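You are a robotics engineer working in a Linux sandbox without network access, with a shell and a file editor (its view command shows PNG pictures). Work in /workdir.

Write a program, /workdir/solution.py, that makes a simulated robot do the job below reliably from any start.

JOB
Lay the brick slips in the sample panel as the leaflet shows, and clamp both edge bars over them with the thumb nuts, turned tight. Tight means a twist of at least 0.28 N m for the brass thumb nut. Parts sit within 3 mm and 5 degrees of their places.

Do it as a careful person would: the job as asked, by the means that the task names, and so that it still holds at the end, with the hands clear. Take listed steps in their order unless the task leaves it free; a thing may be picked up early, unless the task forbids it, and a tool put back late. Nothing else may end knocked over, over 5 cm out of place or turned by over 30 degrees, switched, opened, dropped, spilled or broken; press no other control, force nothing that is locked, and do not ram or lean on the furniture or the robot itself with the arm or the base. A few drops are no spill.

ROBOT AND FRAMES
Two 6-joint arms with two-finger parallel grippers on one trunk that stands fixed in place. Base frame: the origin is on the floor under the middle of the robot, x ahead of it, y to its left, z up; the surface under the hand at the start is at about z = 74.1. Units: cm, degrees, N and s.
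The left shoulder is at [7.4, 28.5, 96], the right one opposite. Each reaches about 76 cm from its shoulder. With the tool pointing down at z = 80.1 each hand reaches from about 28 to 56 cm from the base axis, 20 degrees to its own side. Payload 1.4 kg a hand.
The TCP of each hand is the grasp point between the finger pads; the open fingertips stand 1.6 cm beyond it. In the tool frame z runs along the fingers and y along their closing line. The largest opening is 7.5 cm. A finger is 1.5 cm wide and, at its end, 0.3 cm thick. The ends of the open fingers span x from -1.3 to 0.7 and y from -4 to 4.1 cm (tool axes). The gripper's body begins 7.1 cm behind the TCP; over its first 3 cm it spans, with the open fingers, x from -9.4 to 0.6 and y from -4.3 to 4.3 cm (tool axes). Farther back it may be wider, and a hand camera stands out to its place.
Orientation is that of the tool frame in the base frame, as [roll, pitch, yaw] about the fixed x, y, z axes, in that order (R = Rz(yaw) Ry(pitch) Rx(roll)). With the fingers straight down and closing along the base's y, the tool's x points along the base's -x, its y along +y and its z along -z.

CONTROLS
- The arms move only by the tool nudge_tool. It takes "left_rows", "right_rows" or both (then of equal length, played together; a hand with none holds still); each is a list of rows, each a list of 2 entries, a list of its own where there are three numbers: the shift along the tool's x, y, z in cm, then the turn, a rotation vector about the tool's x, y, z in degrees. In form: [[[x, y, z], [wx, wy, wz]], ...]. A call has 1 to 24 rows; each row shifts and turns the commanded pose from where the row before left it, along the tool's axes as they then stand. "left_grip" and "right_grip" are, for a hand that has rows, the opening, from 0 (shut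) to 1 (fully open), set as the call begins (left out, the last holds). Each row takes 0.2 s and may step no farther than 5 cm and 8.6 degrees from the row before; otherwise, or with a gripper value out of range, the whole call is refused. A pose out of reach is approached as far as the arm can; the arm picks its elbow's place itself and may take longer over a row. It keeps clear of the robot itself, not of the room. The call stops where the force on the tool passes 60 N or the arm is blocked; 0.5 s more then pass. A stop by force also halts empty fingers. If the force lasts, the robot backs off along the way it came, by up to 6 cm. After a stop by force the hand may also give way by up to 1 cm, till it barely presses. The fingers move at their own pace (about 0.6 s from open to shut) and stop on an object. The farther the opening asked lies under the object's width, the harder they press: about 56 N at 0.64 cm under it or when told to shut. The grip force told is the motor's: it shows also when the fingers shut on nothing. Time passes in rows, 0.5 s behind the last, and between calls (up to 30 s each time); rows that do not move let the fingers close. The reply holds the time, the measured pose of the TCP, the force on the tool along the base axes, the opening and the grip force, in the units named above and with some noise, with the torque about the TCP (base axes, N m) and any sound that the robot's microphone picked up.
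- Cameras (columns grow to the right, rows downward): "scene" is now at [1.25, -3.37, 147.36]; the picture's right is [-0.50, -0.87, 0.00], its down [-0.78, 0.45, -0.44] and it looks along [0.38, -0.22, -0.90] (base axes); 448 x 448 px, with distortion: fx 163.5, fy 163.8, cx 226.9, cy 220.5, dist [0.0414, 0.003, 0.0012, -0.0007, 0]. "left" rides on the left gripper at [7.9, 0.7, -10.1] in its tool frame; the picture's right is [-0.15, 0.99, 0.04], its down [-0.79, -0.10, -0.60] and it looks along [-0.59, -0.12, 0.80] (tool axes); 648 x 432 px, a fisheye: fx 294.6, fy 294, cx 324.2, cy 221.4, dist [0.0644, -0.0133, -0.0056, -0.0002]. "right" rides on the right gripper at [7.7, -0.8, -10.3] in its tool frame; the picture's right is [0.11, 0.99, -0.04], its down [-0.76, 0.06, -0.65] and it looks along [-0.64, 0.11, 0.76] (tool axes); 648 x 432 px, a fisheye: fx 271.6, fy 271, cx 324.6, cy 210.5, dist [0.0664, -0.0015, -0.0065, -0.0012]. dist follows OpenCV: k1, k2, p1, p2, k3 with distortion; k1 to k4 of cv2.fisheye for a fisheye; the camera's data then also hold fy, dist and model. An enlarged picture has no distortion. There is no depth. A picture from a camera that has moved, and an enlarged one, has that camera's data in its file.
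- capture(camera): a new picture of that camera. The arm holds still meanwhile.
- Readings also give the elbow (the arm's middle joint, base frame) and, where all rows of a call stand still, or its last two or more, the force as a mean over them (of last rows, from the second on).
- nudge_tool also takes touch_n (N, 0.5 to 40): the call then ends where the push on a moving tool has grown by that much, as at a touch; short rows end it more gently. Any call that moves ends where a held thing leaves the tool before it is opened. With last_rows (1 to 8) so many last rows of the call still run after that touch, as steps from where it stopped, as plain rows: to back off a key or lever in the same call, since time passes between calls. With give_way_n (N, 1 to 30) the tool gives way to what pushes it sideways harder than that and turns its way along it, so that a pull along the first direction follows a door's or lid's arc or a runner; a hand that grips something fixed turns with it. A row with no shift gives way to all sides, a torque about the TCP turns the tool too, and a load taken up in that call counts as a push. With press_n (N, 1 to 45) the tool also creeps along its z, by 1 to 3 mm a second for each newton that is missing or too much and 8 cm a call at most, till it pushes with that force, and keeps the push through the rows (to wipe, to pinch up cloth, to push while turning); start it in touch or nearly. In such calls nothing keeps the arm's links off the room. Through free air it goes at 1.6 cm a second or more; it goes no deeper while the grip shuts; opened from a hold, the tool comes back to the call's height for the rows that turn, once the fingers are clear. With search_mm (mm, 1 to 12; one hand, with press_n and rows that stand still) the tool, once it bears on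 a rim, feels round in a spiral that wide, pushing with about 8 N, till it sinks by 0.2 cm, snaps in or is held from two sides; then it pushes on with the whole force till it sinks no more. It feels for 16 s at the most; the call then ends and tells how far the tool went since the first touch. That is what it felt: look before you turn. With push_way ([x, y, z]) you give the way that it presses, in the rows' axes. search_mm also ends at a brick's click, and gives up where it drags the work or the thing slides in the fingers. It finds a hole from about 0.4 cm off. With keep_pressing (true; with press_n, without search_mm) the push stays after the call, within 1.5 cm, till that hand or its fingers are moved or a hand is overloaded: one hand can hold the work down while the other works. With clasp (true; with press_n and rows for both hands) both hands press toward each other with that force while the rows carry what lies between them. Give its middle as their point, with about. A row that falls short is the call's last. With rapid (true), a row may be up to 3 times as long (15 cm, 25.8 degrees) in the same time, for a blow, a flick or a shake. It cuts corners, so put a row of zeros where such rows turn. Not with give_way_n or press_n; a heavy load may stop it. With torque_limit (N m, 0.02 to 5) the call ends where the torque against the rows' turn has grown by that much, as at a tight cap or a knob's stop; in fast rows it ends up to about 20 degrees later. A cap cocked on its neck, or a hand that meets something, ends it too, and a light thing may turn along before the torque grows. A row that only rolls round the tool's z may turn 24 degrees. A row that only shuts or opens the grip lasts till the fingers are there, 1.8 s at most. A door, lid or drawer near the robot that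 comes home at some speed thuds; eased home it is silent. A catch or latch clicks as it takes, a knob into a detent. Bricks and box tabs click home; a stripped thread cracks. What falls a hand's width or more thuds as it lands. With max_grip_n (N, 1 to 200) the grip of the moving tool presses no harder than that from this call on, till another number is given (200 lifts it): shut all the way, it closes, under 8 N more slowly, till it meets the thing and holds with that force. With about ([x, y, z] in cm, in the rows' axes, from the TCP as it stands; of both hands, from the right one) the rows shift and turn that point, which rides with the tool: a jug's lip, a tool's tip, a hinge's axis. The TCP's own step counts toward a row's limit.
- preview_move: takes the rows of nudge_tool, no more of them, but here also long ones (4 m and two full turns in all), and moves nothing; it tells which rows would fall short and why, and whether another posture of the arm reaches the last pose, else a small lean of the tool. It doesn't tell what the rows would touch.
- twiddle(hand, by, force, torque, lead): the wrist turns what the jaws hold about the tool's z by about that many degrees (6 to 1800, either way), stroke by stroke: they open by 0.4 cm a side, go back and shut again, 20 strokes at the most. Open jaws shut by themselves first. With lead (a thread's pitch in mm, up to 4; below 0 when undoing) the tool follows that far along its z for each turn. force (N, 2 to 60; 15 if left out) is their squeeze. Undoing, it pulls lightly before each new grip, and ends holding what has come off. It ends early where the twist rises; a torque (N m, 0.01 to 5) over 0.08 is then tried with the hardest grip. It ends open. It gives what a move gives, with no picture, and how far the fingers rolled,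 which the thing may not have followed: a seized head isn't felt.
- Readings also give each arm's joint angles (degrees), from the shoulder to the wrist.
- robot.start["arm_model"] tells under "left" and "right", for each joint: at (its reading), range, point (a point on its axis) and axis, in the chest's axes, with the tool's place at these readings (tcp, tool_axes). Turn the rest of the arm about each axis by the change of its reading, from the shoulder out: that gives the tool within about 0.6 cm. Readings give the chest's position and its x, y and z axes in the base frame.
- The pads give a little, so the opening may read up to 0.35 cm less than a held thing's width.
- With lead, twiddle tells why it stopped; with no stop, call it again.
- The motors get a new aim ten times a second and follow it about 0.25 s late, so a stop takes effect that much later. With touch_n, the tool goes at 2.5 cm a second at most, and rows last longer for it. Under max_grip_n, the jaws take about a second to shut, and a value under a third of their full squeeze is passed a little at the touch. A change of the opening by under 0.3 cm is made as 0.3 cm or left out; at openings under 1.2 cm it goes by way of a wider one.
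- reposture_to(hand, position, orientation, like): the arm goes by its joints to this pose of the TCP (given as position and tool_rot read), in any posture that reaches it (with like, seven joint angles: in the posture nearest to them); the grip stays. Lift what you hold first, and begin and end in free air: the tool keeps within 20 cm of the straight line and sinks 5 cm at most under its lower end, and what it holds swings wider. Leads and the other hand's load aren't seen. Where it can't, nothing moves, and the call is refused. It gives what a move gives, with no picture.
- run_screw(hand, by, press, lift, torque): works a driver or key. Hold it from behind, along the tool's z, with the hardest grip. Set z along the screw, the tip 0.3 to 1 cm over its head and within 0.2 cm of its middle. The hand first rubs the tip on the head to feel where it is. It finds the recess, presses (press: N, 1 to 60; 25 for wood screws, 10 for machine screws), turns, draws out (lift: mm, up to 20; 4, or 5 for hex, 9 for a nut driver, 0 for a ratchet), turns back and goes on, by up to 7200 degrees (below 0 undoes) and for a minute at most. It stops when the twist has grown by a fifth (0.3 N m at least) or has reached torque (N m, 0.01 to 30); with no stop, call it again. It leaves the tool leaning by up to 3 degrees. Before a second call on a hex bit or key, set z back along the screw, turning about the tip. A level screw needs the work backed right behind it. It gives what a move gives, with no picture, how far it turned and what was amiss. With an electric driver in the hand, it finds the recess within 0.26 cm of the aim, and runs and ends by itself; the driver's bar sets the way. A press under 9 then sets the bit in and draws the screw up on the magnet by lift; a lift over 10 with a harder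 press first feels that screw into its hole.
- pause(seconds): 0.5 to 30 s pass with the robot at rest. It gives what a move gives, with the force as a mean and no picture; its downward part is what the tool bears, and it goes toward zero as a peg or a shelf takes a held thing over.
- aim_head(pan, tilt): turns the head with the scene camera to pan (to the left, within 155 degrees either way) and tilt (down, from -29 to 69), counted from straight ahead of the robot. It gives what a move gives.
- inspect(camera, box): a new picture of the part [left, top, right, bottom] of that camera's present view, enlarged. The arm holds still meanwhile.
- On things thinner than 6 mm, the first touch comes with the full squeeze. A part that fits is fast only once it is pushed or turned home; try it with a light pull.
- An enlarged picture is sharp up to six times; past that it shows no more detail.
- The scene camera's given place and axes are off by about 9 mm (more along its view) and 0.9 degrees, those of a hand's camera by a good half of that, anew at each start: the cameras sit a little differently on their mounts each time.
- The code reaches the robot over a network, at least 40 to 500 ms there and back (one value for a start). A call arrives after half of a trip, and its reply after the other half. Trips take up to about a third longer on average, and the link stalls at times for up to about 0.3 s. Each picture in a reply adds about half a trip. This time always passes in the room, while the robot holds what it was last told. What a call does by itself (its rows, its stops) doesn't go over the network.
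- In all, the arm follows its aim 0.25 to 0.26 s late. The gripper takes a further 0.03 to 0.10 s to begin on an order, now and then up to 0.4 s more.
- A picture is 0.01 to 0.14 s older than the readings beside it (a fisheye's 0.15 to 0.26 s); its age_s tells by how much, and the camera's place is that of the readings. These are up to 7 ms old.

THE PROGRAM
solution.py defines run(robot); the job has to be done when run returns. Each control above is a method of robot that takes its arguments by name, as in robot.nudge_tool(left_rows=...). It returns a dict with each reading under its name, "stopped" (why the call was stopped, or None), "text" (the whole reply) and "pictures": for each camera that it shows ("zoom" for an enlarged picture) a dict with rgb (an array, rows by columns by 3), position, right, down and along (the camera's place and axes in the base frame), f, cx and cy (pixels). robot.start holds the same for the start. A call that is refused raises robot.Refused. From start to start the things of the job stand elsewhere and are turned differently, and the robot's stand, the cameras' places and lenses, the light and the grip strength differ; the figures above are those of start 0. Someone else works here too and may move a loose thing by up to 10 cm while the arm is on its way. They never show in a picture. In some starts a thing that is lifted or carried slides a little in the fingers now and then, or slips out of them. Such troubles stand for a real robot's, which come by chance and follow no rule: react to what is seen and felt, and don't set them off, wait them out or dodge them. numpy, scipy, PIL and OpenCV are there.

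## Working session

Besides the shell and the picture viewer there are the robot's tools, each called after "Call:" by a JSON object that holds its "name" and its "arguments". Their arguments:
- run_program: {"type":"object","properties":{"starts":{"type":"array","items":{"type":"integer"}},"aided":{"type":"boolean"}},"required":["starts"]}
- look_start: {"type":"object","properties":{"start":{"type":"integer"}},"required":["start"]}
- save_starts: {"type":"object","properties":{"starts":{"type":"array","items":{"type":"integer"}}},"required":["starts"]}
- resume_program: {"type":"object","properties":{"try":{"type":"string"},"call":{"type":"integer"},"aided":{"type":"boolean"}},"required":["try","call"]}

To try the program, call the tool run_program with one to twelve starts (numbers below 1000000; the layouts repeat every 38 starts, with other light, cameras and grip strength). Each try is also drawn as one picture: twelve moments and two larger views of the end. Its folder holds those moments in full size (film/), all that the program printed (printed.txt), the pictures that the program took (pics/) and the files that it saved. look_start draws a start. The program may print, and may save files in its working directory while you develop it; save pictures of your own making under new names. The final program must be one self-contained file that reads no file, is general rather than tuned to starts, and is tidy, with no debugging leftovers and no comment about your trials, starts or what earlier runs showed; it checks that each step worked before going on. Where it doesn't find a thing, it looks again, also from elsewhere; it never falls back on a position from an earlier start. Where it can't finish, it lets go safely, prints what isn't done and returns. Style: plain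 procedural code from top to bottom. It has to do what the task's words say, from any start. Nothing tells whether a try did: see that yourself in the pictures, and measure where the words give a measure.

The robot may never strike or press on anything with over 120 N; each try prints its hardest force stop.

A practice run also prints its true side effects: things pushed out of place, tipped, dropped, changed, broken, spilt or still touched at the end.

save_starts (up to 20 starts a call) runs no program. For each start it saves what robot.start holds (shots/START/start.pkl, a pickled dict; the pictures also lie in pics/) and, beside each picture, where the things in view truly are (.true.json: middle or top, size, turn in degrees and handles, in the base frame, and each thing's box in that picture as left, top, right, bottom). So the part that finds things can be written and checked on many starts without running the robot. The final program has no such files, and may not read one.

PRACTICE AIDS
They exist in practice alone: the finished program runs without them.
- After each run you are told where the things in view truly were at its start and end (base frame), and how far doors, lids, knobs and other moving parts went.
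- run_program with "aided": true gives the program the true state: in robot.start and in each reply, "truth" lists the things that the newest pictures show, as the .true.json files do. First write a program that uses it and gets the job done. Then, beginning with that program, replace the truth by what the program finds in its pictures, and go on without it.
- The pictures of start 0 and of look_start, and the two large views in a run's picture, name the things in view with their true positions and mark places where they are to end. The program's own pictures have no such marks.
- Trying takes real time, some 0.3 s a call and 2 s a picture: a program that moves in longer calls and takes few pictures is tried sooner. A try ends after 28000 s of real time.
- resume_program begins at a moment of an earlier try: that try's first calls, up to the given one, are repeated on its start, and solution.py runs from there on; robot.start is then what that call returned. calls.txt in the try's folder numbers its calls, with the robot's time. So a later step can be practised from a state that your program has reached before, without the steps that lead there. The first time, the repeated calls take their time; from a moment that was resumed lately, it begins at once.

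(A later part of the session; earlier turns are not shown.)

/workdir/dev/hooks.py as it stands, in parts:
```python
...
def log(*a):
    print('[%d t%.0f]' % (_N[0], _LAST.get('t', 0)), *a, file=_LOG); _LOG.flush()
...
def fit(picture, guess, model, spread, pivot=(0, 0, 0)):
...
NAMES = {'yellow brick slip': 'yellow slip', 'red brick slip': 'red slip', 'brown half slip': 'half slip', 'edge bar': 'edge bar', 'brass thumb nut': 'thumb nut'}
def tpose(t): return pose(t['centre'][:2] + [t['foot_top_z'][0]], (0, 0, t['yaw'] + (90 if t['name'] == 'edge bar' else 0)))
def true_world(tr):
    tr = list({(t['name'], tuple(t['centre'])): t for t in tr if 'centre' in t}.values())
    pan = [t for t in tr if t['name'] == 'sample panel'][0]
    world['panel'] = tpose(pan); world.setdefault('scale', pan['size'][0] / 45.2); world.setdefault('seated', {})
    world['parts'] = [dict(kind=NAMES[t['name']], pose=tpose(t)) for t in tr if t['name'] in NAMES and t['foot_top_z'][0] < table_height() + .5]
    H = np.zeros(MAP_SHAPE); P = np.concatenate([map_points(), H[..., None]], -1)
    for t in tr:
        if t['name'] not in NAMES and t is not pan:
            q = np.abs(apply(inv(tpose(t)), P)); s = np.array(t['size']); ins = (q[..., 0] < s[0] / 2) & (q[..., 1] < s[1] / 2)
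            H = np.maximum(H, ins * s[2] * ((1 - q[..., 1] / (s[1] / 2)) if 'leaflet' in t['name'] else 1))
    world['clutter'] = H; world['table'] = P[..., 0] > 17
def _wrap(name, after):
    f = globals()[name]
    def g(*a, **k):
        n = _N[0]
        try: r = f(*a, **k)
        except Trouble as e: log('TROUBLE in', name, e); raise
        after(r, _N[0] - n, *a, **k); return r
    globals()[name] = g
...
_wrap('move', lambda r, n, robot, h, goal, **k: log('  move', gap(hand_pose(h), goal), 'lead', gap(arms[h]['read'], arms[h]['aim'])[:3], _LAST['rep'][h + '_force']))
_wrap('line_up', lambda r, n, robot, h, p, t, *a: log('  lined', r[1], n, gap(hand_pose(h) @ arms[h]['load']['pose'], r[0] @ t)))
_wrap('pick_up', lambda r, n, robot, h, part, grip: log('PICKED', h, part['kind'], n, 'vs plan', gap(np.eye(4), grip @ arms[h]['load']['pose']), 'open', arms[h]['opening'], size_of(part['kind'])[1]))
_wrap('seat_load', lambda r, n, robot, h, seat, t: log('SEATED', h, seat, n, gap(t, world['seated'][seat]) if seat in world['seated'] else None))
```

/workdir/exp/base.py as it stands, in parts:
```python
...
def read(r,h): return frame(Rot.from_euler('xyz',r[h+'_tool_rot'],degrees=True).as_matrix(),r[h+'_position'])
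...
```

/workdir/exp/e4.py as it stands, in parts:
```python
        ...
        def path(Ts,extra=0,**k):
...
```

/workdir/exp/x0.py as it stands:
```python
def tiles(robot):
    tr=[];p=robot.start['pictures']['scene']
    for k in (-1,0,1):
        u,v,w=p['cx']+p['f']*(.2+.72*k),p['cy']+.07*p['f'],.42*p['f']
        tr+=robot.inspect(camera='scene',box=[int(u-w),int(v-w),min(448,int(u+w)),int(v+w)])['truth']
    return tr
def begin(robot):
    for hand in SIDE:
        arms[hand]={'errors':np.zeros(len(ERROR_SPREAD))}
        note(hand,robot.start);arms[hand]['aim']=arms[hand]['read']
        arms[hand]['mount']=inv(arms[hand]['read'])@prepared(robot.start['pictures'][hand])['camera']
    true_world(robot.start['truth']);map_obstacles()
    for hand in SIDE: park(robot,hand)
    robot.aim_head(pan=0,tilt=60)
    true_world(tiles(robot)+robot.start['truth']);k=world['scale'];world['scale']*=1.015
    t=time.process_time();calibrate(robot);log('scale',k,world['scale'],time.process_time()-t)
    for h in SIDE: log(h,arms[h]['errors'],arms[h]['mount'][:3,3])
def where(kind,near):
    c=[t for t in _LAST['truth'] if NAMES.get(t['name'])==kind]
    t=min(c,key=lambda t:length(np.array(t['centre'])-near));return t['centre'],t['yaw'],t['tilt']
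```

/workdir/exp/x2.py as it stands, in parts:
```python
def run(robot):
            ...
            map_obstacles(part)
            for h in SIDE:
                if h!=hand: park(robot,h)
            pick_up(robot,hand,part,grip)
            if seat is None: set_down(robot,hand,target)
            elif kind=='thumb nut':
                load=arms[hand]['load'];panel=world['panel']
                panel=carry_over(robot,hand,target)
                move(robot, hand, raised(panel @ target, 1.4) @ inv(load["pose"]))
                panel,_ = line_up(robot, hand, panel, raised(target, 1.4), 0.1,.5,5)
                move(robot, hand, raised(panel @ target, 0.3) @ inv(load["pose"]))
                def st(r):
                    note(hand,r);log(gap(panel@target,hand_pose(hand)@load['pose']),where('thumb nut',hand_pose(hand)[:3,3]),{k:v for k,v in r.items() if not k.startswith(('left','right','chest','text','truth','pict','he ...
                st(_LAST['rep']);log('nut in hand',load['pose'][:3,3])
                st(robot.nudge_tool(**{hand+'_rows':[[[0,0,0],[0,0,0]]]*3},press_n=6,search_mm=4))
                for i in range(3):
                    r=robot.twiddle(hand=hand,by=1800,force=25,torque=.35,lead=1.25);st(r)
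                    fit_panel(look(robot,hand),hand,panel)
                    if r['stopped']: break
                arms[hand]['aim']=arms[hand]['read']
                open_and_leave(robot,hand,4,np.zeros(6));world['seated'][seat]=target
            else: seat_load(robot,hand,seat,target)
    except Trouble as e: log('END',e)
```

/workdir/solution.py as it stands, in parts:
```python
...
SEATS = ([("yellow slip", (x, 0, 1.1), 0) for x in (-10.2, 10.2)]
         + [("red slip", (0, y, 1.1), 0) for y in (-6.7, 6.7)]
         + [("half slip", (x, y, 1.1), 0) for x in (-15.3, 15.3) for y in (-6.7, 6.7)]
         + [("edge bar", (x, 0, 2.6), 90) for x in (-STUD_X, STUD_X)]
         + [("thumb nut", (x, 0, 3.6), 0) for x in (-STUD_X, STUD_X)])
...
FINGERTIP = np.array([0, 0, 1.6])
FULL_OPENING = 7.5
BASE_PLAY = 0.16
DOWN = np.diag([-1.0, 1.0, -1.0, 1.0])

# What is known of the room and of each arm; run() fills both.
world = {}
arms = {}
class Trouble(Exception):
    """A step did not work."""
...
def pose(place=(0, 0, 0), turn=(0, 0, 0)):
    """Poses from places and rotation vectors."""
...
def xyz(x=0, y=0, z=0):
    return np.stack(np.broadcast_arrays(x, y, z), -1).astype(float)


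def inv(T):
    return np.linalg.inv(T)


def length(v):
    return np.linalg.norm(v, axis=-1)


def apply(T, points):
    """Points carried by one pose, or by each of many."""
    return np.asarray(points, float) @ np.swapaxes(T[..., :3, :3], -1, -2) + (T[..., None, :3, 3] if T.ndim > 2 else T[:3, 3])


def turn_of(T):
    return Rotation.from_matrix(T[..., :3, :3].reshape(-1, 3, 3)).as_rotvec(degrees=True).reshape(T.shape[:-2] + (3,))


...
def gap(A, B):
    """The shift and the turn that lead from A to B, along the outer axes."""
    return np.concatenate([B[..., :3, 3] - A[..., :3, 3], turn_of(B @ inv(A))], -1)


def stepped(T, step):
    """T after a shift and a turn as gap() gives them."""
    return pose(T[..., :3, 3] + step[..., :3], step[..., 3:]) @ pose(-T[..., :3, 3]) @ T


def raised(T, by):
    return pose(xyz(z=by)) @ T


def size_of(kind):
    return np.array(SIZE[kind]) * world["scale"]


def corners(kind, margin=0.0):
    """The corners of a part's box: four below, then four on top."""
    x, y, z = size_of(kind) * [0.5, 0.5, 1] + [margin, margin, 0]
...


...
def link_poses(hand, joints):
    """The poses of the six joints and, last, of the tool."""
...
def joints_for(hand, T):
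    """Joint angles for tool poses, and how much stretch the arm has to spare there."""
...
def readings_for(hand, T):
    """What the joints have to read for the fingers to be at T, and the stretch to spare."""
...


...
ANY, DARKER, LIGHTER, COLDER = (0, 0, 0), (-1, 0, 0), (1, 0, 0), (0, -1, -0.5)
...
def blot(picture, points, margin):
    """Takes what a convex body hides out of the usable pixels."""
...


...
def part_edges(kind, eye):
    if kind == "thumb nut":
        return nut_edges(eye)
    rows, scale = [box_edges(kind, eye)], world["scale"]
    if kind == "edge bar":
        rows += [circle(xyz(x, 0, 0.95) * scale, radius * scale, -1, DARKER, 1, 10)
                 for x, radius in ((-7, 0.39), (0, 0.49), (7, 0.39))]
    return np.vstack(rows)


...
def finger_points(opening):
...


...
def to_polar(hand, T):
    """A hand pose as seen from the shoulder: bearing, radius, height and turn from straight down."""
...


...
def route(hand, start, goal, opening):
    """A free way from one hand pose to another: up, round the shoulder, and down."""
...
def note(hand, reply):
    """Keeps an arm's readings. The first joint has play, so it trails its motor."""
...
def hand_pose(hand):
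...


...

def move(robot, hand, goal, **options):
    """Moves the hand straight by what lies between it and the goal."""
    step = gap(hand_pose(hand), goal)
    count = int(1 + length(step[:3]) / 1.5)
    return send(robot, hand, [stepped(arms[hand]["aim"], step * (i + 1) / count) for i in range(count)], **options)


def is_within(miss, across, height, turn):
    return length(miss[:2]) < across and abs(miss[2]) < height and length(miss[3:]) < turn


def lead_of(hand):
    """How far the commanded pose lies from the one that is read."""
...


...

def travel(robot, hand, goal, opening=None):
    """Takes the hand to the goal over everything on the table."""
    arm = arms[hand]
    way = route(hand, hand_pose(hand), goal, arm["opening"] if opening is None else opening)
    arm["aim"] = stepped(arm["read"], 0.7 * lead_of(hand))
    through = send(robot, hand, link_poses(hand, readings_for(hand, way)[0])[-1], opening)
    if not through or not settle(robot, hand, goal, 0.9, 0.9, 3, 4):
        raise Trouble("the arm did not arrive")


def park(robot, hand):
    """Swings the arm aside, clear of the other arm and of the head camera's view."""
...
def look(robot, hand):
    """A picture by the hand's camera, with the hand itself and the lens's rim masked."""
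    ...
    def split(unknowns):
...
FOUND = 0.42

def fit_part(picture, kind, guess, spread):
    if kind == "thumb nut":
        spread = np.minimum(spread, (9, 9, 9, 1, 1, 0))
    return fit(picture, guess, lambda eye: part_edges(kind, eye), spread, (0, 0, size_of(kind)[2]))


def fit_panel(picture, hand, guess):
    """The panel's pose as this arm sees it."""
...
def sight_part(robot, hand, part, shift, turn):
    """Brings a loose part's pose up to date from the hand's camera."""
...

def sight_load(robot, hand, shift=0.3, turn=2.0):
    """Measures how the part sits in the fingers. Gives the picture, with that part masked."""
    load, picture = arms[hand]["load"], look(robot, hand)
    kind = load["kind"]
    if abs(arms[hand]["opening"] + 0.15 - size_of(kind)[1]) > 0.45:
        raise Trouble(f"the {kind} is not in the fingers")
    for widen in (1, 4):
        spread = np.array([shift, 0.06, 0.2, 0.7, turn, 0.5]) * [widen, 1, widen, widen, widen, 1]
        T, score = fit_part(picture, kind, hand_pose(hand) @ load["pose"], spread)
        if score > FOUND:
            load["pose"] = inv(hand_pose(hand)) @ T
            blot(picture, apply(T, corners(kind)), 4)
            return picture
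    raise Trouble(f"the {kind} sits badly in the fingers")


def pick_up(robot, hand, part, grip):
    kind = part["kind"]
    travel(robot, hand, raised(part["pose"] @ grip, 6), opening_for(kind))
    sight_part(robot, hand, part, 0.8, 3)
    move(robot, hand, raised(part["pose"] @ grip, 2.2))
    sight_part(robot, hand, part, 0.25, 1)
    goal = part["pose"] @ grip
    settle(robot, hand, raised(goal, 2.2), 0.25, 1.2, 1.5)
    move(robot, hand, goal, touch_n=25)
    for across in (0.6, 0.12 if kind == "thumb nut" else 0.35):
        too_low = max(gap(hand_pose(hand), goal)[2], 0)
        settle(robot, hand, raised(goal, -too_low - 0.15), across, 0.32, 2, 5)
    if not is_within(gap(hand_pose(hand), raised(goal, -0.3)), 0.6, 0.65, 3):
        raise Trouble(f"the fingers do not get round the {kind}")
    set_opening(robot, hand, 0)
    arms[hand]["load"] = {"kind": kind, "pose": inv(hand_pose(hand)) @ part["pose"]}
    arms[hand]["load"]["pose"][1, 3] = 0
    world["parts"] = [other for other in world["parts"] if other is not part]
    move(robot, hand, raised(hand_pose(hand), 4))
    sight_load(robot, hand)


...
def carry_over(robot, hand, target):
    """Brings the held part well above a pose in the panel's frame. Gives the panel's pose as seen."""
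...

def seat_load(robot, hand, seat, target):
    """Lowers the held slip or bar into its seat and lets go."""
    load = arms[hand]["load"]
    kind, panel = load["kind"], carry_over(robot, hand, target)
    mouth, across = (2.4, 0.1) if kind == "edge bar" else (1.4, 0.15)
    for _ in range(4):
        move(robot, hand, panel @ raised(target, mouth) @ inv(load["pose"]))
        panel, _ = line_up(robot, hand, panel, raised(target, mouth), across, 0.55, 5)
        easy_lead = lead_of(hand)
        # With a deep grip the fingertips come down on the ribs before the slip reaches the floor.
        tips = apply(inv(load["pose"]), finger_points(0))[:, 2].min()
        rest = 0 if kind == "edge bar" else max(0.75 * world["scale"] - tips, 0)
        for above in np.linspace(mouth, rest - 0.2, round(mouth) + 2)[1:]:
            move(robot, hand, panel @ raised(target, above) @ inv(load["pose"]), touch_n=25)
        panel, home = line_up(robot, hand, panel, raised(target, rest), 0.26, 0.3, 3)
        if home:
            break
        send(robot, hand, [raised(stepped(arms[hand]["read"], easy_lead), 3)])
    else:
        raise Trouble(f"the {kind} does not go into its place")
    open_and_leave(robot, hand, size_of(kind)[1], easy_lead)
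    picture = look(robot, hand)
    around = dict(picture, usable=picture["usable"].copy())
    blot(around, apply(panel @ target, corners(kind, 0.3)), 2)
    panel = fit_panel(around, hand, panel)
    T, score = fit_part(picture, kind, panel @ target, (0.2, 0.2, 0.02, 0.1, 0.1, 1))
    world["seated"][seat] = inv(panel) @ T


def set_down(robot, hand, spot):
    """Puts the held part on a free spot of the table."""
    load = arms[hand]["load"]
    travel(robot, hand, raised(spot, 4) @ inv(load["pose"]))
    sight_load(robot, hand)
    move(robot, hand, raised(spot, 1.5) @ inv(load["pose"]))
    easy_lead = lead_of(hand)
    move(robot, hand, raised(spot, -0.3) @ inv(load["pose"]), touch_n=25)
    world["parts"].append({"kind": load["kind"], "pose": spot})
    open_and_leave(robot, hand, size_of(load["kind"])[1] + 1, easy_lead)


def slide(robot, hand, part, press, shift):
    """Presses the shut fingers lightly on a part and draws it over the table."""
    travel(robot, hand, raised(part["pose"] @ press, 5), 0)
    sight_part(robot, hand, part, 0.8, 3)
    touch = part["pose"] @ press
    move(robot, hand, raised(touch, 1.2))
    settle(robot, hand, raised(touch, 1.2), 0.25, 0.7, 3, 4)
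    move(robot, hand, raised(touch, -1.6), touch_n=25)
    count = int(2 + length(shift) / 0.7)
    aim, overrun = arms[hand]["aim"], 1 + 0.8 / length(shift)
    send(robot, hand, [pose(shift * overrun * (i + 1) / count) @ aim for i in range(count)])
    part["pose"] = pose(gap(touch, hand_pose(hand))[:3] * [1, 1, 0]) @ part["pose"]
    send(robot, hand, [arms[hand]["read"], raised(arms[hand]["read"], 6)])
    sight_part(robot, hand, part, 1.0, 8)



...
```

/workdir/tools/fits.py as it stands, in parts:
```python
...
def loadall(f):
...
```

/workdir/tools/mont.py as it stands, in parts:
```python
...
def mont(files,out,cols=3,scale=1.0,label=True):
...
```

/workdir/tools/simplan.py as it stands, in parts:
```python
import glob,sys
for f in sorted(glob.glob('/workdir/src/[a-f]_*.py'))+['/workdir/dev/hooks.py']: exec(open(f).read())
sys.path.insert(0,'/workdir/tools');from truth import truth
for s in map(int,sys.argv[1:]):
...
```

View /tmp/a.png

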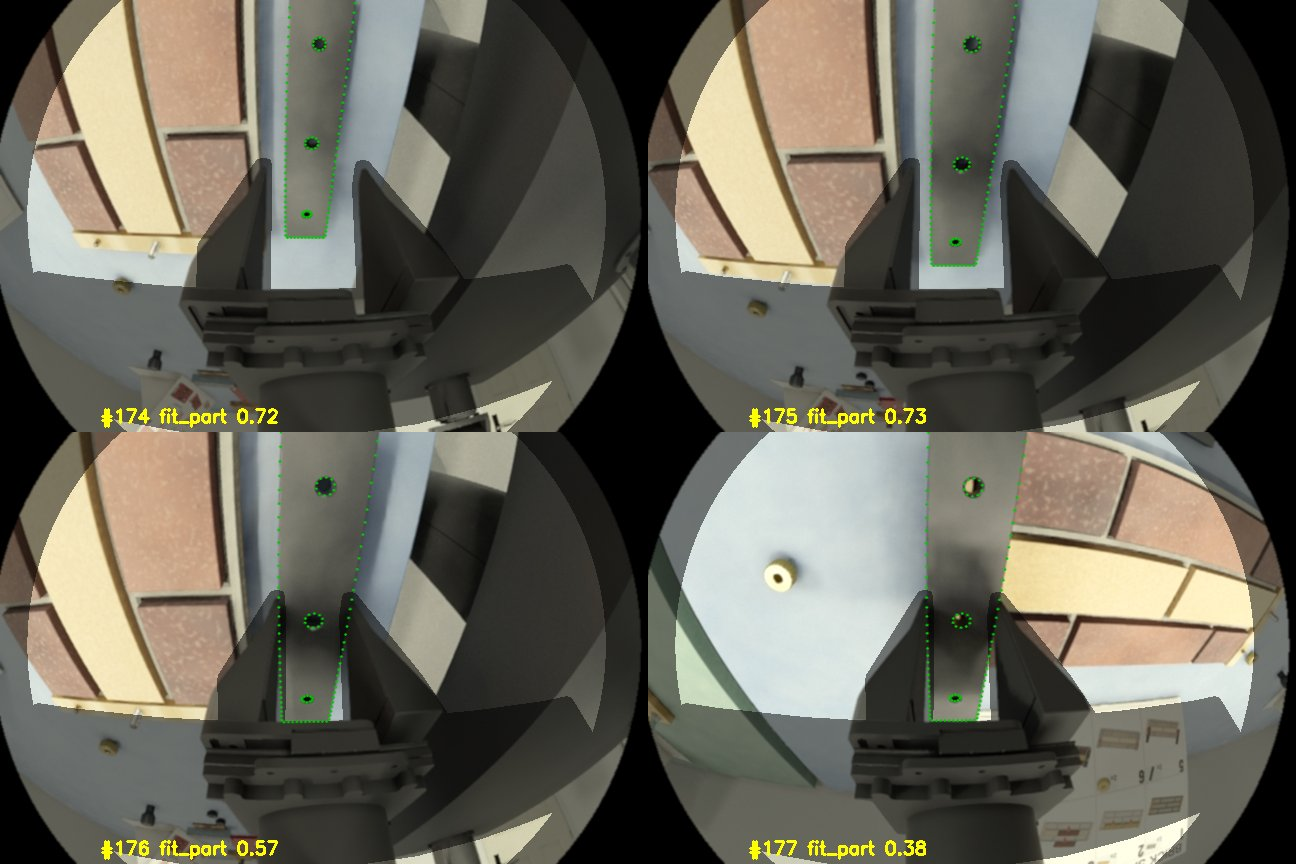

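```bash
cd /workdir && python3 - <<'EOF'
import re
def sub(f,a,b,n=1):
    s=open(f).read();assert a in s,(f,a);open(f,'w').write(s.replace(a,b,n))
def subfn(f,name,new):
    s=open(f).read();m=re.search(r'^def %s\(.*?(?=^\S(?!.*^def %s\()|\Z)'%(name,name),s,re.S|re.M)
    i=s.index('def %s('%name);m=re.search(r'\n\n\n',s[i:]);j=i+m.start() if m else len(s)
    open(f,'w').write(s[:i]+new.strip('\n')+s[j:] if new else s[:i]+s[j+3:])
open('tools/ed.py','w').write('''import re
def sub(f,a,b,n=1):
    s=open(f).read();assert a in s,(f,a);open(f,'w').write(s.replace(a,b,n))
def subfn(f,name,new):
    s=open(f).read()
    i=s.index('\\ndef %s('%name)+1;m=re.search(r'\\n\\n\\n',s[i:]);j=i+m.start() if m else len(s)
    open(f,'w').write(s[:i]+new.strip('\\n')+s[j:] if new else s[:i]+s[j+3:])
A,B,C,D,E,F,G=['/workdir/src/'+n+'.py' for n in 'a_geom b_vision c_survey d_plan e_arm f_skills g_main'.split()]
''')
EOF
cat > /tmp/e.py <<'EOF'
import sys;sys.path.insert(0,'/workdir/tools');from ed import *
sub(A,'BASE_PLAY = 0.16\n','BASE_PLAY = 0.16\nJOINT_DRAG = np.array([0.2, 0.55, 0.12, 0.27, 0.24, 0.35])\n')
sub(B,'radius * scale, -1, DARKER, 1, 10)','radius * scale, -1, ANY, 1, 10)')
subfn(E,'send','''
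def commanded(hand):
    """Where the motors are sent: ahead of the aim by what each joint's friction holds back."""
    return link_poses(hand, joints_for(hand, arms[hand]["aim"])[0] + arms[hand]["drag"])[-1]


def send(robot, hand, aims, opening=None, **options):
    """Leads the arm through the aims, which are poses as it reads them. Tells whether it got
    through without a stop."""
    arm, rows = arms[hand], []
    for aim in aims:
        before, change = commanded(hand), joints_for(hand, aim)[0] - joints_for(hand, arm["aim"])[0]
        full = JOINT_DRAG * [1, to_polar(hand, aim)[1] / 45, 1, 1, 1, 1]
        arm.update(aim=aim, drag=np.clip(arm["drag"] + 3 * change, -full, full))
        step = inv(before) @ commanded(hand)
        turn = turn_of(step)
        count = int(1 + max(length(step[:3, 3]) / 4.5, length(turn) / 8))
        rows += [[(step[:3, 3] / count @ pose(turn=turn * i / count)[:3, :3]).tolist(), (turn / count).tolist()] for i in range(count)]
    if opening is not None:
        options[hand + "_grip"] = float(min(opening / FULL_OPENING, 1))
    for first in range(0, len(rows), 24):
        reply = robot.nudge_tool(**{hand + "_rows": rows[first:first + 24]}, **options)
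        note(hand, reply)
        if reply["stopped"] or "press_n" in options:
            arm["aim"] = arm["read"]
        if reply["stopped"]:
            return False
    return True
''')
subfn(E,'move','''
def move(robot, hand, goal, **options):
    """Moves the hand straight by what lies between it and the goal. Of the lead that the aim
    already has, only so much is kept, which bounds the push on anything in the way."""
    arm, bound = arms[hand], np.repeat([0.6, 2], 3)
    lead = gap(arm["read"], arm["aim"])
    step = gap(hand_pose(hand), goal) + np.clip(lead, -bound, bound) - lead
    count = int(1 + length(step[:3]) / 1.2)
    return send(robot, hand, [stepped(arm["aim"], step * share) for share in np.linspace(0.2 / count, 1, count + 1)], **options)
''')
subfn(E,'lead_of','')
subfn(E,'settle','''
def settle(robot, hand, goal, across, height, turn, tries=5):
    """Corrects the hand's pose until it is near enough to the goal."""
    for _ in range(tries):
        miss = gap(hand_pose(hand), goal)
        if is_within(miss, across, height, turn):
            return True
        move(robot, hand, goal if abs(miss[2]) > height else raised(goal, -miss[2]))
    return is_within(gap(hand_pose(hand), goal), across, height, turn)
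''')
subfn(E,'travel','''
def travel(robot, hand, goal, opening=None):
    """Takes the hand to the goal over everything on the table."""
    arm = arms[hand]
    way = route(hand, hand_pose(hand), goal, arm["opening"] if opening is None else opening)
    arm["aim"] = arm["read"]
    through = send(robot, hand, link_poses(hand, readings_for(hand, way)[0])[-1], opening)
    arm["aim"] = arm["read"]
    if not through or not settle(robot, hand, goal, 0.9, 0.9, 3, 3):
        raise Trouble("the arm did not arrive")
''')
subfn(F,'fit_part','''
def fit_part(picture, kind, guess, spread, pivot=None):
    if kind == "thumb nut":
        spread = np.minimum(spread, (9, 9, 9, 1, 1, 0))
    return fit(picture, guess, lambda eye: part_edges(kind, eye), spread, xyz(z=size_of(kind)[2]) if pivot is None else pivot)
''')
subfn(F,'sight_load','''
def sight_load(robot, hand):
    """Measures how the part sits in the fingers. The smallest change that explains the picture
    is taken: a turn between the pads first, then a slide. Gives the picture, with the part masked."""
    load, picture = arms[hand]["load"], look(robot, hand)
    kind, pads = load["kind"], apply(inv(load["pose"]), FINGERTIP - (0, 0, 0.4))
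    if abs(arms[hand]["opening"] + 0.15 - size_of(kind)[1]) > 0.45:
        raise Trouble(f"the {kind} is not in the fingers")
    best, seen = 0, None
    for spread in ((0.01, 0.003, 0.003, 0.05, 2, 0.05), (0.3, 0.06, 0.2, 0.7, 2, 0.5), (1.2, 0.06, 0.6, 3, 8, 0.5))[not load["score"]:]:
        T, score = fit_part(picture, kind, hand_pose(hand) @ load["pose"], spread, pads)
        if score > best + 0.06:
            best, seen = score, T
        if best > max(load["score"] - 0.12, FOUND + 0.1):
            break
    if best < FOUND:
        raise Trouble(f"the {kind} sits badly in the fingers")
    load.update(pose=inv(hand_pose(hand)) @ seen, score=max(load["score"], best))
    blot(picture, apply(seen, corners(kind)), 4)
    return picture
''')
sub(F,'''{"kind": kind, "pose": inv(hand_pose(hand)) @ part["pose"]}''','''{"kind": kind, "pose": inv(hand_pose(hand)) @ part["pose"], "score": 0}''')
subfn(F,'open_and_leave','''
def open_and_leave(robot, hand, width):
    """Takes the strain off the arm, opens just enough to let go, and rises."""
    send(robot, hand, [arms[hand]["read"]] * 5, width + 0.45)
    arms[hand]["load"] = None
    move(robot, hand, raised(hand_pose(hand), 5.5))
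''')
subfn(F,'line_up','''
def line_up(robot, hand, panel, target, across):
    """Brings the held part to a pose in free air, given in the panel's frame, by sight. Gives
    the panel's pose as last seen."""
    load = arms[hand]["load"]
    move(robot, hand, panel @ target @ inv(load["pose"]))
    for _ in range(4):
        panel = fit_panel(sight_load(robot, hand), hand, panel)
        miss = gap(hand_pose(hand) @ load["pose"], panel @ target)
        if is_within(miss, across, 0.4, 3) and abs(miss[5]) * size_of(load["kind"])[0] < 100 * across:
            break
        settle(robot, hand, panel @ target @ inv(load["pose"]), 0.8 * across, 0.33, 0.6, 4)
    return panel
''')
subfn(F,'seat_load','''
def seat_load(robot, hand, seat, target):
    """Lowers the held slip or bar into its seat and lets go."""
    load = arms[hand]["load"]
    kind, panel = load["kind"], carry_over(robot, hand, target)
    mouth, across = (2.35, 0.1) if kind == "edge bar" else (1.3, 0.14)
    for _ in range(4):
        panel = line_up(robot, hand, panel, raised(target, mouth), across)
        # With a deep grip the fingertips come down on the ribs before the slip reaches the floor.
        tips = apply(inv(load["pose"]), finger_points(0))[:, 2].min()
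        rest = 0 if kind == "edge bar" else max(0.75 * world["scale"] - tips, 0)
        for above in np.linspace(mouth, rest - 0.1, round(2 * mouth) + 1)[1:]:
            goal = panel @ raised(target, above) @ inv(load["pose"])
            if not move(robot, hand, goal, touch_n=25) or gap(goal, hand_pose(hand))[2] > 0.7:
                break
        panel = fit_panel(sight_load(robot, hand), hand, panel)
        miss = apply(inv(panel @ target) @ hand_pose(hand) @ load["pose"], corners(kind)[:4]) - corners(kind)[:4]
        if miss[:, 2].max() < rest + 0.35 and np.abs(miss[:, :2].mean(0)).max() < 0.25:
            break
    else:
        move(robot, hand, raised(hand_pose(hand), 4))
        raise Trouble(f"the {kind} does not go into its place")
    open_and_leave(robot, hand, size_of(kind)[1])
    picture = look(robot, hand)
    around = dict(picture, usable=picture["usable"].copy())
    blot(around, apply(panel @ target, corners(kind, 0.3)), 2)
    panel = fit_panel(around, hand, panel)
    T, score = fit_part(picture, kind, panel @ target, (0.2, 0.2, 0.02, 0.1, 0.1, 1))
    world["seated"][seat] = inv(panel) @ T
''')
sub(F,'''    easy_lead = lead_of(hand)
    move(robot, hand, raised(spot, -0.3)''','''    move(robot, hand, raised(spot, -0.3)''')
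sub(F,'''size_of(load["kind"])[1] + 1, easy_lead)''','''size_of(load["kind"])[1] + 1)''')
subfn(F,'slide','''
def slide(robot, hand, part, press, shift):
    """Presses the shut fingers on a part and draws it over the table."""
    arm = arms[hand]
    travel(robot, hand, raised(part["pose"] @ press, 5), 0)
    sight_part(robot, hand, part, 0.8, 3)
    touch = part["pose"] @ press
    move(robot, hand, raised(touch, 1.2))
    move(robot, hand, raised(touch, -0.3), touch_n=25)
    shares = np.r_[0, 0, np.linspace(0, 1 + 0.8 / length(shift), int(4 + length(shift) / 0.7))]
    send(robot, hand, [pose(share * shift) @ arm["aim"] for share in shares], press_n=6, push_way=(-arm["read"][2, :3]).tolist())
    part["pose"] = pose(gap(touch, hand_pose(hand))[:3] * [1, 1, 0]) @ part["pose"]
    move(robot, hand, raised(hand_pose(hand), 6))
    sight_part(robot, hand, part, 1.0, 8)
''')
H='/workdir/dev/hooks.py'
sub(H,"""log('  lined', r[1], n, gap(hand_pose(h) @ arms[h]['load']['pose'], r[0] @ t)))""","""log('  lined', n, gap(t, inv(r) @ hand_pose(h) @ arms[h]['load']['pose']), 'true', true_off(arms[h]['load']['kind'], t)))""")
sub(H,"""if seat in world['seated'] else None))""","""if seat in world['seated'] else None, 'true', true_off(SEATS[seat][0], t)))""")
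sub(H,"def _wrap(","""def true_off(kind, t):
    for x in _LAST.get('truth') or []:
        if x['name'] == 'sample panel': _LAST['pan'] = x
    c = [x for x in _LAST.get('truth') or [] if NAMES.get(x['name']) == kind]
    if not c or 'pan' not in _LAST: return None
    return min([np.r_[apply(inv(tpose(_LAST['pan'])), x['centre']) - t[:3, 3] - (0, 0, size_of(kind)[2] / 2), x['tilt']] for x in c], key=lambda v: length(v[:3]))
def _wrap(""")
sub(H,"    world['panel'] = tpose(pan);","    _LAST['pan'] = pan; world['panel'] = tpose(pan);")
sub('/workdir/exp/x0.py',"{'errors':","{'drag':np.zeros(6),'errors':")
X='/workdir/exp/x2.py'
sub(X,'''                move(robot, hand, raised(panel @ target, 1.4) @ inv(load["pose"]))
                panel,_ = line_up(robot, hand, panel, raised(target, 1.4), 0.1,.5,5)''','''                panel = line_up(robot, hand, panel, raised(target, 1.4), 0.1)''')
sub(X,"open_and_leave(robot,hand,4,np.zeros(6))","open_and_leave(robot,hand,4)")
EOF
python3 /tmp/e.py && cat src/[a-f]_*.py dev/hooks.py exp/x0.py exp/x2.py > solution.py && python3 -c "import solution"
```

```text
(no output)
```

Call:
{"name": "run_program", "arguments": {"starts": [3,0], "aided": true}}

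```text
start 3: the program ran to its end; ended at 274 s after 173 calls; force stops 0; side effects: bp buff0 is still touched; picture: runs/024_start3/film.png
truly, at the start (base frame, cm): sample panel middle [38.4, -14.8, 75.8], turned -95.0 degrees; yellow brick slip middle [33.3, 24.9, 74.4], turned -7.0 degrees; yellow brick slip middle [28.5, -45.0, 74.4], turned 8.0 degrees; red brick slip middle [34.3, 15.9, 74.4], turned -12.0 degrees; red brick slip middle [29.4, -61.2, 74.4], turned 142.0 degrees; brown half slip middle [57.2, 7.5, 74.4], turned -113.0 degrees; brown half slip middle [34.4, 36.2, 74.4], turned -109.0 degrees; brown half slip middle [59.3, -42.6, 74.4], turned 7.0 degrees; brown half slip middle [52.2, -57.6, 74.4], turned -150.0 degrees; edge bar middle [24.8, -1.5, 74.1], turned -5.0 degrees; edge bar middle [21.9, -25.5, 74.1], turned -5.0 degrees; brass thumb nut middle [52.1, 17.8, 74.4], turned -47.0 degrees; brass thumb nut middle [36.4, -50.8, 74.4], turned 133.0 degrees; leaflet middle [68.6, -17.3, 86.3], turned -95.0 degrees; fence nut middle [46.3, 46.8, 74.3], turned -141.0 degrees
truly, at the end (base frame, cm): sample panel middle [38.4, -14.8, 75.8], turned -95.0 degrees; yellow brick slip middle [39.0, -5.6, 79.0], turned -95.0 degrees; yellow brick slip middle [37.6, -25.4, 75.6], turned 85.0 degrees; red brick slip middle [34.3, 15.9, 74.4], turned -12.0 degrees; red brick slip middle [29.4, -61.2, 74.4], turned 142.0 degrees; brown half slip middle [57.2, 7.5, 74.4], turned -113.0 degrees; brown half slip middle [34.4, 36.2, 74.4], turned -109.0 degrees; brown half slip middle [59.3, -42.6, 74.4], turned 7.0 degrees; brown half slip middle [52.2, -57.6, 74.4], turned -150.0 degrees; edge bar middle [24.8,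 -1.5, 74.1], turned -5.0 degrees; edge bar middle [21.9, -25.5, 74.1], turned -5.0 degrees; brass thumb nut middle [36.4, -50.8, 74.4], turned 133.0 degrees; leaflet middle [68.6, -17.3, 86.3], turned -95.0 degrees

start 0: the program ran to its end; ended at 423 s after 231 calls; force stops 0; side effects: bp half3 is still touched; picture: runs/024_start0/film.png
truly, at the start (base frame, cm): sample panel middle [38.7, -32.9, 76.2], turned -103.0 degrees; yellow brick slip middle [39.0, 1.1, 74.8], turned -132.0 degrees; yellow brick slip middle [29.7, -61.9, 74.8], turned -6.0 degrees; red brick slip middle [41.2, 16.2, 74.8], turned 177.0 degrees; red brick slip middle [25.8, -73.3, 74.8], turned 147.0 degrees; brown half slip middle [52.3, -0.8, 74.8], turned 161.0 degrees; brown half slip middle [55.7, 10.6, 74.8], turned 46.0 degrees; brown half slip middle [54.4, -76.7, 74.8], turned -28.0 degrees; brown half slip middle [50.4, -65.8, 74.8], turned -140.0 degrees; edge bar middle [24.2, -14.0, 74.6], turned -14.0 degrees; edge bar middle [23.4, -35.7, 74.6], turned -15.0 degrees; brass thumb nut middle [53.1, -49.5, 74.8], turned 83.0 degrees; brass thumb nut middle [56.9, -16.5, 74.8], turned 111.0 degrees; fence nut middle [48.9, 30.4, 74.9], turned -96.0 degrees; cross screwdriver middle [36.0, 39.8, 75.6], turned 55.0 degrees
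truly, at the end (base frame, cm): sample panel middle [38.7, -32.9, 76.2], turned -103.0 degrees; yellow brick slip middle [40.8, -23.3, 76.0], turned -103.0 degrees; yellow brick slip middle [36.5, -42.6, 76.0], turned -103.0 degrees; red brick slip middle [32.5, -31.6, 76.0], turned 77.0 degrees; red brick slip middle [45.0, -34.4, 76.0], turned -102.0 degrees; brown half slip middle [35.6, -17.1, 76.0], turned 77.0 degrees; brown half slip middle [41.7, -48.8, 76.0], turned 78.0 degrees; brown half slip middle [54.4, -76.7, 74.8], turned -28.0 degrees; brown half slip middle [43.5, -66.5, 74.8], turned -161.0 degrees; edge bar middle [24.2, -14.0, 74.6], turned -14.0 degrees; edge bar middle [23.4, -35.7, 74.6], turned -15.0 degrees; brass thumb nut middle [53.1, -49.5, 74.8], turned 83.0 degrees; brass thumb nut middle [56.9, -16.5, 74.8], turned 111.0 degrees; cross screwdriver middle [36.0, 39.8, 75.6], turned 55.0 degrees
```

```bash
cd /workdir && for s in 3 0; do grep -E "PLAN sl|SEATED|lined|TROUBLE|END|STOP|SOUND" runs/024_start$s/out.txt | cut -c1-150; echo; done
```

```text
[66 t145]   lined 6 [-0.03  0.03  0.06  0.06  0.13  0.14] true [0.03 0.02 0.09 0.  ]
[73 t153] SEATED right 1 17 [ 0.01  0.05 -0.01  0.01  0.03  0.12] true [0.03 0.02 0.09 0.  ]
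[93 t190]   lined 5 [-0.08 -0.09 -0.1   0.03 -0.23  0.19] true [ 1.19 -0.11 -0.11  1.  ]
[118 t216]   lined 21 [-0.41  0.07  0.16  0.17  0.1   0.08] true [ 1.18 -0.01  0.19  1.  ]
[143 t243]   lined 21 [-0.46 -0.05 -0.29  0.06  0.16  0.06] true [ 1.19 -0.11 -0.21  0.  ]
[168 t268]   lined 21 [-0.32  0.03 -0.32  0.17 -0.03  0.07] true [ 1.18 -0.01 -0.21  0.  ]
[173 t274] TROUBLE in seat_load the yellow slip does not go into its place
[173 t274] END the yellow slip does not go into its place

[54 t112]   lined 6 [-0.12 -0.05 -0.18 -0.31 -0.04  0.08] true [-0.12  0.09 -0.09  1.  ]
[61 t120] SEATED right 1 16 [ 0.05 -0.05 -0.01 -0.   -0.    0.03] true [0.1  0.04 0.11 0.  ]
[77 t145]   lined 2 [-0.05  0.03  0.12 -0.12  0.42  0.11] true [ 0.02 -0.11  0.11  1.  ]
[84 t153] SEATED right 0 12 [-0.02 -0.06 -0.01  0.   -0.    0.11] true [ 0.02 -0.11  0.11  0.  ]
[103 t182]   lined 6 [-0.05 -0.11 -0.01 -0.23  0.02 -0.02] true [-0.05 -0.01  0.61  3.  ]
[110 t190] SEATED right 3 17 [-0.01 -0.07  0.   -0.   -0.08  0.  ] true [0.04 0.01 0.11 0.  ]
[151 t272]   lined 7 [ 0.04  0.06  0.05  0.03  0.11 -0.16] true [0.15 0.04 0.21 1.  ]
[158 t280] SEATED right 2 19 [ 0.01 -0.03  0.   -0.01 -0.07 -0.3 ] true [0.13 0.13 0.11 0.  ]
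[177 t316]   lined 4 [-0.1  -0.09  0.04 -0.38  0.25  0.3 ] true [-0.03 -0.13  0.11  1.  ]
[184 t324] SEATED left 4 15 [-0.04 -0.04 -0.    0.01 -0.07  0.09] true [ 0.07 -0.11  0.11  0.  ]
[217 t398]   lined 2 [-0.07 -0.05  0.14  0.13 -0.13  0.01] true [0.03 0.13 0.31 0.  ]
[224 t405] SEATED right 7 14 [ 0.03 -0.01  0.01  0.    0.    0.18] true [0.05 0.03 0.11 0.  ]
[224 t405] PLAN slide 2.627629080928365 right [-10.94   1.15   0.  ] 1.0847344398498535
[231 t422] END the half slip is not where it was
```

```bash
cd /workdir && awk -F'[][ ]' '$2>=73 && $2<=100' runs/024_start3/out.txt | cut -c1-140; tail -9 runs/024_start0/out.txt; awk -F'[][ ]' '$2>=84 && $2<=110' runs/024_start0/out.txt | cut -c1-140
```

```text
[73 t153]    fit#61 fit_panel 0.56 [-0.05 -0.06  0.03  0.03  0.11  0.19]
[73 t153]    fit#62 fit_part 0.76 [-0.01 -0.05 -0.01 -0.01 -0.03  0.12]
[73 t153] SEATED right 1 17 [ 0.01  0.05 -0.01  0.01  0.03  0.12] true [0.03 0.02 0.09 0.  ]
[73 t153] PLAN yellow slip [33.3 24.9] -1.3480261495299979 left 0.0 0 [-10.51   0.  ]
[78 t170]    fit#63 fit_part 0.80 [ 0.29  0.21 -0.09  0.03 -0.01 -0.29]
[79 t172]   move [-0.03 -0.02  0.12  0.05  0.06  0.58] lead [ 0.01 -0.07  0.12] [0.0, -0.4, 2.3]
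[80 t172]    fit#64 fit_part 0.78 [ 0.03  0.03 -0.05  0.05 -0.28  0.01]
[81 t174]   move [-0.01 -0.01 -0.11 -0.12  0.02 -0.39] lead [ 0.04 -0.03  0.01] [0.6, 0.7, 1.7]
[83 t178]   move [ 0.68 -0.11  0.62 -0.3  -1.47 -0.03] lead [ 0.75 -0.21  0.71] [2.1, -0.8, -7.0]
[84 t178]    fit#65 fit_part 0.84 [ 0.05 -0.06  0.01 -0.05  0.5   0.25]
[84 t178] PICKED left yellow slip 9 vs plan [ 0.12 -0.05 -0.04 -0.18  0.21 -0.1 ] open 5.82 5.8743892691054125
[86 t184]    fit#66 fit_part 0.39 [-0.01  0.   -0.    0.   -0.16 -0.02]
[86 t184]    fit#67 fit_part 0.76 [-0.49  0.   -0.02 -0.04  0.01 -0.07]
[86 t184]    fit#68 fit_panel 0.62 [ 0.06  0.11  0.06  0.04  0.12 -0.13]
[87 t185]   move [ 0.29 -0.48  0.19 -0.65 -0.28  0.06] lead [ 0.29 -0.48  0.19] [-8.1, 9.3, -3.1]
[88 t186]   move [-0.06  0.04  0.05 -0.24 -0.12 -0.14] lead [ 0.23 -0.44  0.23] [-2.2, 3.4, -3.3]
[88 t186]   settle True 2 [-0.06  0.04  0.38 -0.24 -0.12 -0.14]
[89 t188]   move [-0.27  0.23 -0.08  0.42  0.5   0.04] lead [-0.02 -0.2   0.14] [1.2, -0.5, -1.4]
[90 t188]    fit#69 fit_part 0.05 [-0.   -0.    0.   -0.   -0.29  0.  ]
[90 t188]    fit#70 fit_part 0.71 [-0.64 -0.   -0.    0.02 -0.39  0.05]
[90 t188]    fit#71 fit_part 0.72 [-0.64 -0.01 -0.    0.29 -0.38  0.05]
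[90 t188]    fit#72 fit_panel 0.52 [ 0.04  0.02 -0.05 -0.09  0.12  0.03]
[91 t189]   move [ 0.22 -0.31  0.15 -0.47 -0.37  0.15] lead [ 0.21 -0.5   0.3 ] [-2.5, 1.5, -4.0]
[92 t190]   move [ 0.05 -0.08  0.1  -0.25 -0.19 -0.15] lead [ 0.26 -0.58  0.4 ] [-5.3, 6.7, -2.8]
[92 t190]   settle True 2 [ 0.05 -0.08  0.12 -0.25 -0.19 -0.15]
[93 t190]    fit#73 fit_part 0.50 [-0.01 -0.    0.   -0.   -0.22  0.01]
[93 t190]    fit#74 fit_part 0.45 [-0.37 -0.01 -0.02 -0.02  0.1   0.06]
[93 t190]    fit#75 fit_part 0.43 [-0.26 -0.   -0.03 -1.13  0.15  0.03]
[93 t190]    fit#76 fit_panel 0.53 [ 0.    0.04 -0.01 -0.24  0.24 -0.02]
[93 t190]   lined 5 [-0.08 -0.09 -0.1   0.03 -0.23  0.19] true [ 1.19 -0.11 -0.11  1.  ]
[94 t192]   move [-0.03 -0.07 -0.19  0.04  0.13 -0.08] lead [ 0.22 -0.66  0.21] [-3.8, 5.0, -3.0]
[95 t193]   move [-0.05 -0.02 -0.49  0.05  0.22  0.01] lead [ 0.18 -0.61 -0.28] [-1.9, 3.8, -0.6]
[96 t194]   move [-0.05  0.   -0.63  0.26  0.3   0.12] lead [ 0.13 -0.6  -0.91] [2.2, -0.7, 2.2]
[97 t194]    fit#77 fit_part 0.50 [-0.01  0.   -0.    0.   -0.66 -0.01]
[97 t194]    fit#78 fit_part 0.71 [-0.36  0.   -0.01  0.09 -0.57 -0.02]
[97 t194]    fit#79 fit_part 0.71 [-0.36 -0.   -0.01  1.14 -0.56 -0.03]
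[97 t194]    fit#80 fit_panel 0.56 [ 0.08 -0.03 -0.02  0.01 -0.25 -0.01]
[98 t196]   move [-0.11 -0.42  0.33 -0.78 -0.31 -0.08] lead [ 0.03 -1.02 -0.26] [-7.8, 10.4, -1.4]
[99 t196]    fit#81 fit_part 0.70 [ 0.01 -0.   -0.    0.   -0.06  0.  ]
[99 t196]    fit#82 fit_part 0.70 [ 0.02 -0.   -0.    0.06 -0.03  0.01]
[99 t196]    fit#83 fit_part 0.70 [ 0.02 -0.   -0.    0.36  0.02  0.  ]
[99 t196]    fit#84 fit_panel 0.49 [-0.06 -0.06 -0.01  0.23 -0.2   0.22]
[100 t198]   move [-0.18 -0.31 -0.01 -0.4  -0.08  0.14] lead [-0.15 -0.91 -0.27] [5.1, -4.3, -2.7]
[224 t405] SEATED right 7 14 [ 0.03 -0.01  0.01  0.    0.    0.18] true [0.05 0.03 0.11 0.  ]
[224 t405] PLAN half slip [ 54.4 -76.7] inf left 20.00000000000001 5 [-14.77   6.47]
[224 t405] PLAN slide 2.627629080928365 right [-10.94   1.15   0.  ] 1.0847344398498535
[226 t411]    fit#129 fit_part 0.82 [ 0.21  0.03 -0.08  0.13 -0.06 -0.44]
[227 t414]   move [-0.09 -0.07  0.01 -0.35 -0.32  0.18] lead [-0.05 -0.03 -0.01] [1.1, -1.5, 1.7]
[228 t415]   move [-0.16  0.06 -0.56  0.39  0.25 -0.28] lead [-0.21  0.03 -0.56] [1.4, -0.7, 5.3]
[230 t422]   move [ 3.2  -2.41  5.63 -8.12 -9.54  0.99] lead [ 3.3  -2.47  5.45] [1.5, 0.3, -2.0]
[231 t422]    fit#130 fit_part 0.27 [ -1.03  -2.52   0.06  -0.06  -0.   -20.43]
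[231 t422] END the half slip is not where it was
[84 t153]    fit#55 fit_panel 0.77 [-0.   -0.05 -0.   -0.2   0.19  0.04]
[84 t153]    fit#56 fit_part 0.78 [-0.02 -0.06 -0.01  0.   -0.    0.11]
[84 t153] SEATED right 0 12 [-0.02 -0.06 -0.01  0.   -0.    0.11] true [ 0.02 -0.11  0.11  0.  ]
[84 t153] PLAN red slip [ 25.8 -73.3] 0.22871668919396046 right 0.0 3 [0.   6.47]
[87 t160]    fit#57 fit_part 0.88 [ 0.14  0.22  0.13  0.07 -0.1  -0.83]
[88 t163]   move [-0.16  0.06 -0.19  0.07  0.22  0.23] lead [-0.34  0.   -0.2 ] [-1.6, 2.2, 0.9]
[89 t163]    fit#58 fit_part 0.87 [ 0.04  0.04 -0.04  0.18  0.07 -0.16]
[90 t165]   move [-0.12 -0.19 -0.09 -0.1   0.26 -0.06] lead [-0.27 -0.09 -0.28] [-0.1, 1.1, 2.0]
[92 t169]   move [ 0.41 -0.77  1.9  -2.28 -1.1   0.04] lead [ 0.19 -0.82  1.62] [-1.9, 3.7, -4.7]
[93 t169]    fit#59 fit_part 0.51 [ 0.05 -0.06 -0.22 -0.31 -3.33  0.77]
[93 t169]    fit#60 fit_part 0.55 [ 0.04 -0.05 -0.26 -2.95 -3.27  0.72]
[93 t169] PICKED right red slip 9 vs plan [ 0.06 -0.11 -0.45 -0.38 -3.29  0.73] open 5.47 5.502391888800776
[95 t174]    fit#61 fit_part 0.47 [-0.   -0.    0.   -0.   -0.14 -0.  ]
[95 t174]    fit#62 fit_part 0.48 [-0.01 -0.01 -0.02 -0.15 -0.07 -0.02]
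[95 t174]    fit#63 fit_part 0.51 [-0.02  0.01 -0.03 -2.14  0.08 -0.05]
[95 t174]    fit#64 fit_panel 0.71 [ 0.19  0.02  0.08  0.13  0.01 -0.2 ]
[96 t176]   move [ 0.28 -0.02  0.2   0.31 -0.81 -0.22] lead [0.33 0.19 0.19] [-4.0, 0.6, -2.4]
[97 t177]   move [-0.16 -0.05 -0.04 -0.08  0.1  -0.11] lead [0.17 0.14 0.17] [-0.1, 0.3, -2.5]
[97 t177]   settle True 2 [-0.16 -0.05 -0.17 -0.08  0.1  -0.11]
[98 t179]   move [-0.15  0.06 -0.2  -0.1   0.51  0.2 ] lead [ 0.03  0.19 -0.02] [0.8, 0.0, -1.2]
[99 t179]    fit#65 fit_part 0.50 [ 0.    0.   -0.   -0.   -0.03 -0.  ]
[99 t179]    fit#66 fit_part 0.51 [-0.01  0.   -0.02 -0.2   0.07 -0.05]
[99 t179]    fit#67 fit_part 0.54 [-0.01  0.02 -0.03 -2.36  0.22 -0.09]
[99 t179]    fit#68 fit_panel 0.74 [-0.16  0.    0.01  0.03 -0.12  0.17]
[100 t180]   move [ 0.19  0.12  0.19  0.08 -0.49  0.38] lead [0.18 0.11 0.15] [-3.3, 0.6, -2.8]
[101 t181]   move [-0.21 -0.    0.02  0.02  0.45 -0.3 ] lead [-0.03  0.1   0.19] [1.6, -0.9, -1.8]
[102 t182]   move [ 0.11 -0.01 -0.02  0.04 -0.27  0.15] lead [0.09 0.12 0.16] [2.3, -0.2, -2.6]
[102 t182]   settle True 3 [ 0.11 -0.01  0.01  0.04 -0.27  0.15]
[103 t182]    fit#69 fit_part 0.48 [ 0.    0.    0.   -0.    0.07  0.02]
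[103 t182]    fit#70 fit_part 0.47 [ 0.02  0.01  0.04 -0.43 -0.17  0.28]
[103 t182]    fit#71 fit_part 0.52 [ 0.02  0.03 -0.03 -4.91 -0.93  0.46]
[103 t182]    fit#72 fit_panel 0.71 [ 0.06 -0.01  0.   -0.02 -0.04 -0.11]
[103 t182]   lined 6 [-0.05 -0.11 -0.01 -0.23  0.02 -0.02] true [-0.05 -0.01  0.61  3.  ]
[104 t184]   move [-0.02 -0.05  0.02 -0.07 -0.22 -0.07] lead [0.1  0.19 0.18] [-2.8, 0.6, -1.0]
[105 t185]   move [-0.11  0.01 -0.11  0.19  0.43  0.  ] lead [-0.    0.24  0.08] [0.0, 0.4, -1.2]
[106 t186]   move [ 0.02 -0.06 -0.08 -0.07 -0.22 -0.11] lead [ 0.02  0.16 -0.01] [-4.0, 1.2, -1.4]
[107 t186]    fit#73 fit_part 0.50 [ 0.   -0.   -0.   -0.   -0.47 -0.  ]
[107 t186]    fit#74 fit_part 0.52 [ 0.01 -0.01 -0.02 -0.38 -0.57  0.01]
[107 t186]    fit#75 fit_part 0.57 [ 0.    0.02 -0.03 -2.97 -0.41 -0.03]
[107 t186]    fit#76 fit_panel 0.70 [-0.08  0.01 -0.04 -0.07  0.11  0.1 ]
[109 t190]   move [-0.03  0.07  0.2   0.1   0.46  0.32] lead [-0.19  0.35 -0.13] [0.5, 0.4, -2.3]
[110 t190]    fit#77 fit_panel 0.76 [ 0.06 -0.05  0.04  0.03 -0.1  -0.07]
[110 t190]    fit#78 fit_part 0.58 [-0.01 -0.07  0.   -0.   -0.08  0.  ]
[110 t190] SEATED right 3 17 [-0.01 -0.07  0.   -0.   -0.08  0.  ] true [0.04 0.01 0.11 0.  ]
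[110 t190] PLAN red slip [41.2 16.2] 6.747922441458219 left 0.0 None [35.  6.]
```

```bash
cd /workdir && python3 - <<'EOF'
import sys,cv2;sys.path.insert(0,'tools');from fits import *
A=loadall('runs/024_start3/fits.pkl');B=loadall('runs/024_start0/fits.pkl')
mont([cv2.imdecode(x,1) for x in (A[65],A[67],A[70],B[59],B[69],B[130])],'/tmp/a.png',3,.8)
EOF
```

```text
(no output)
```

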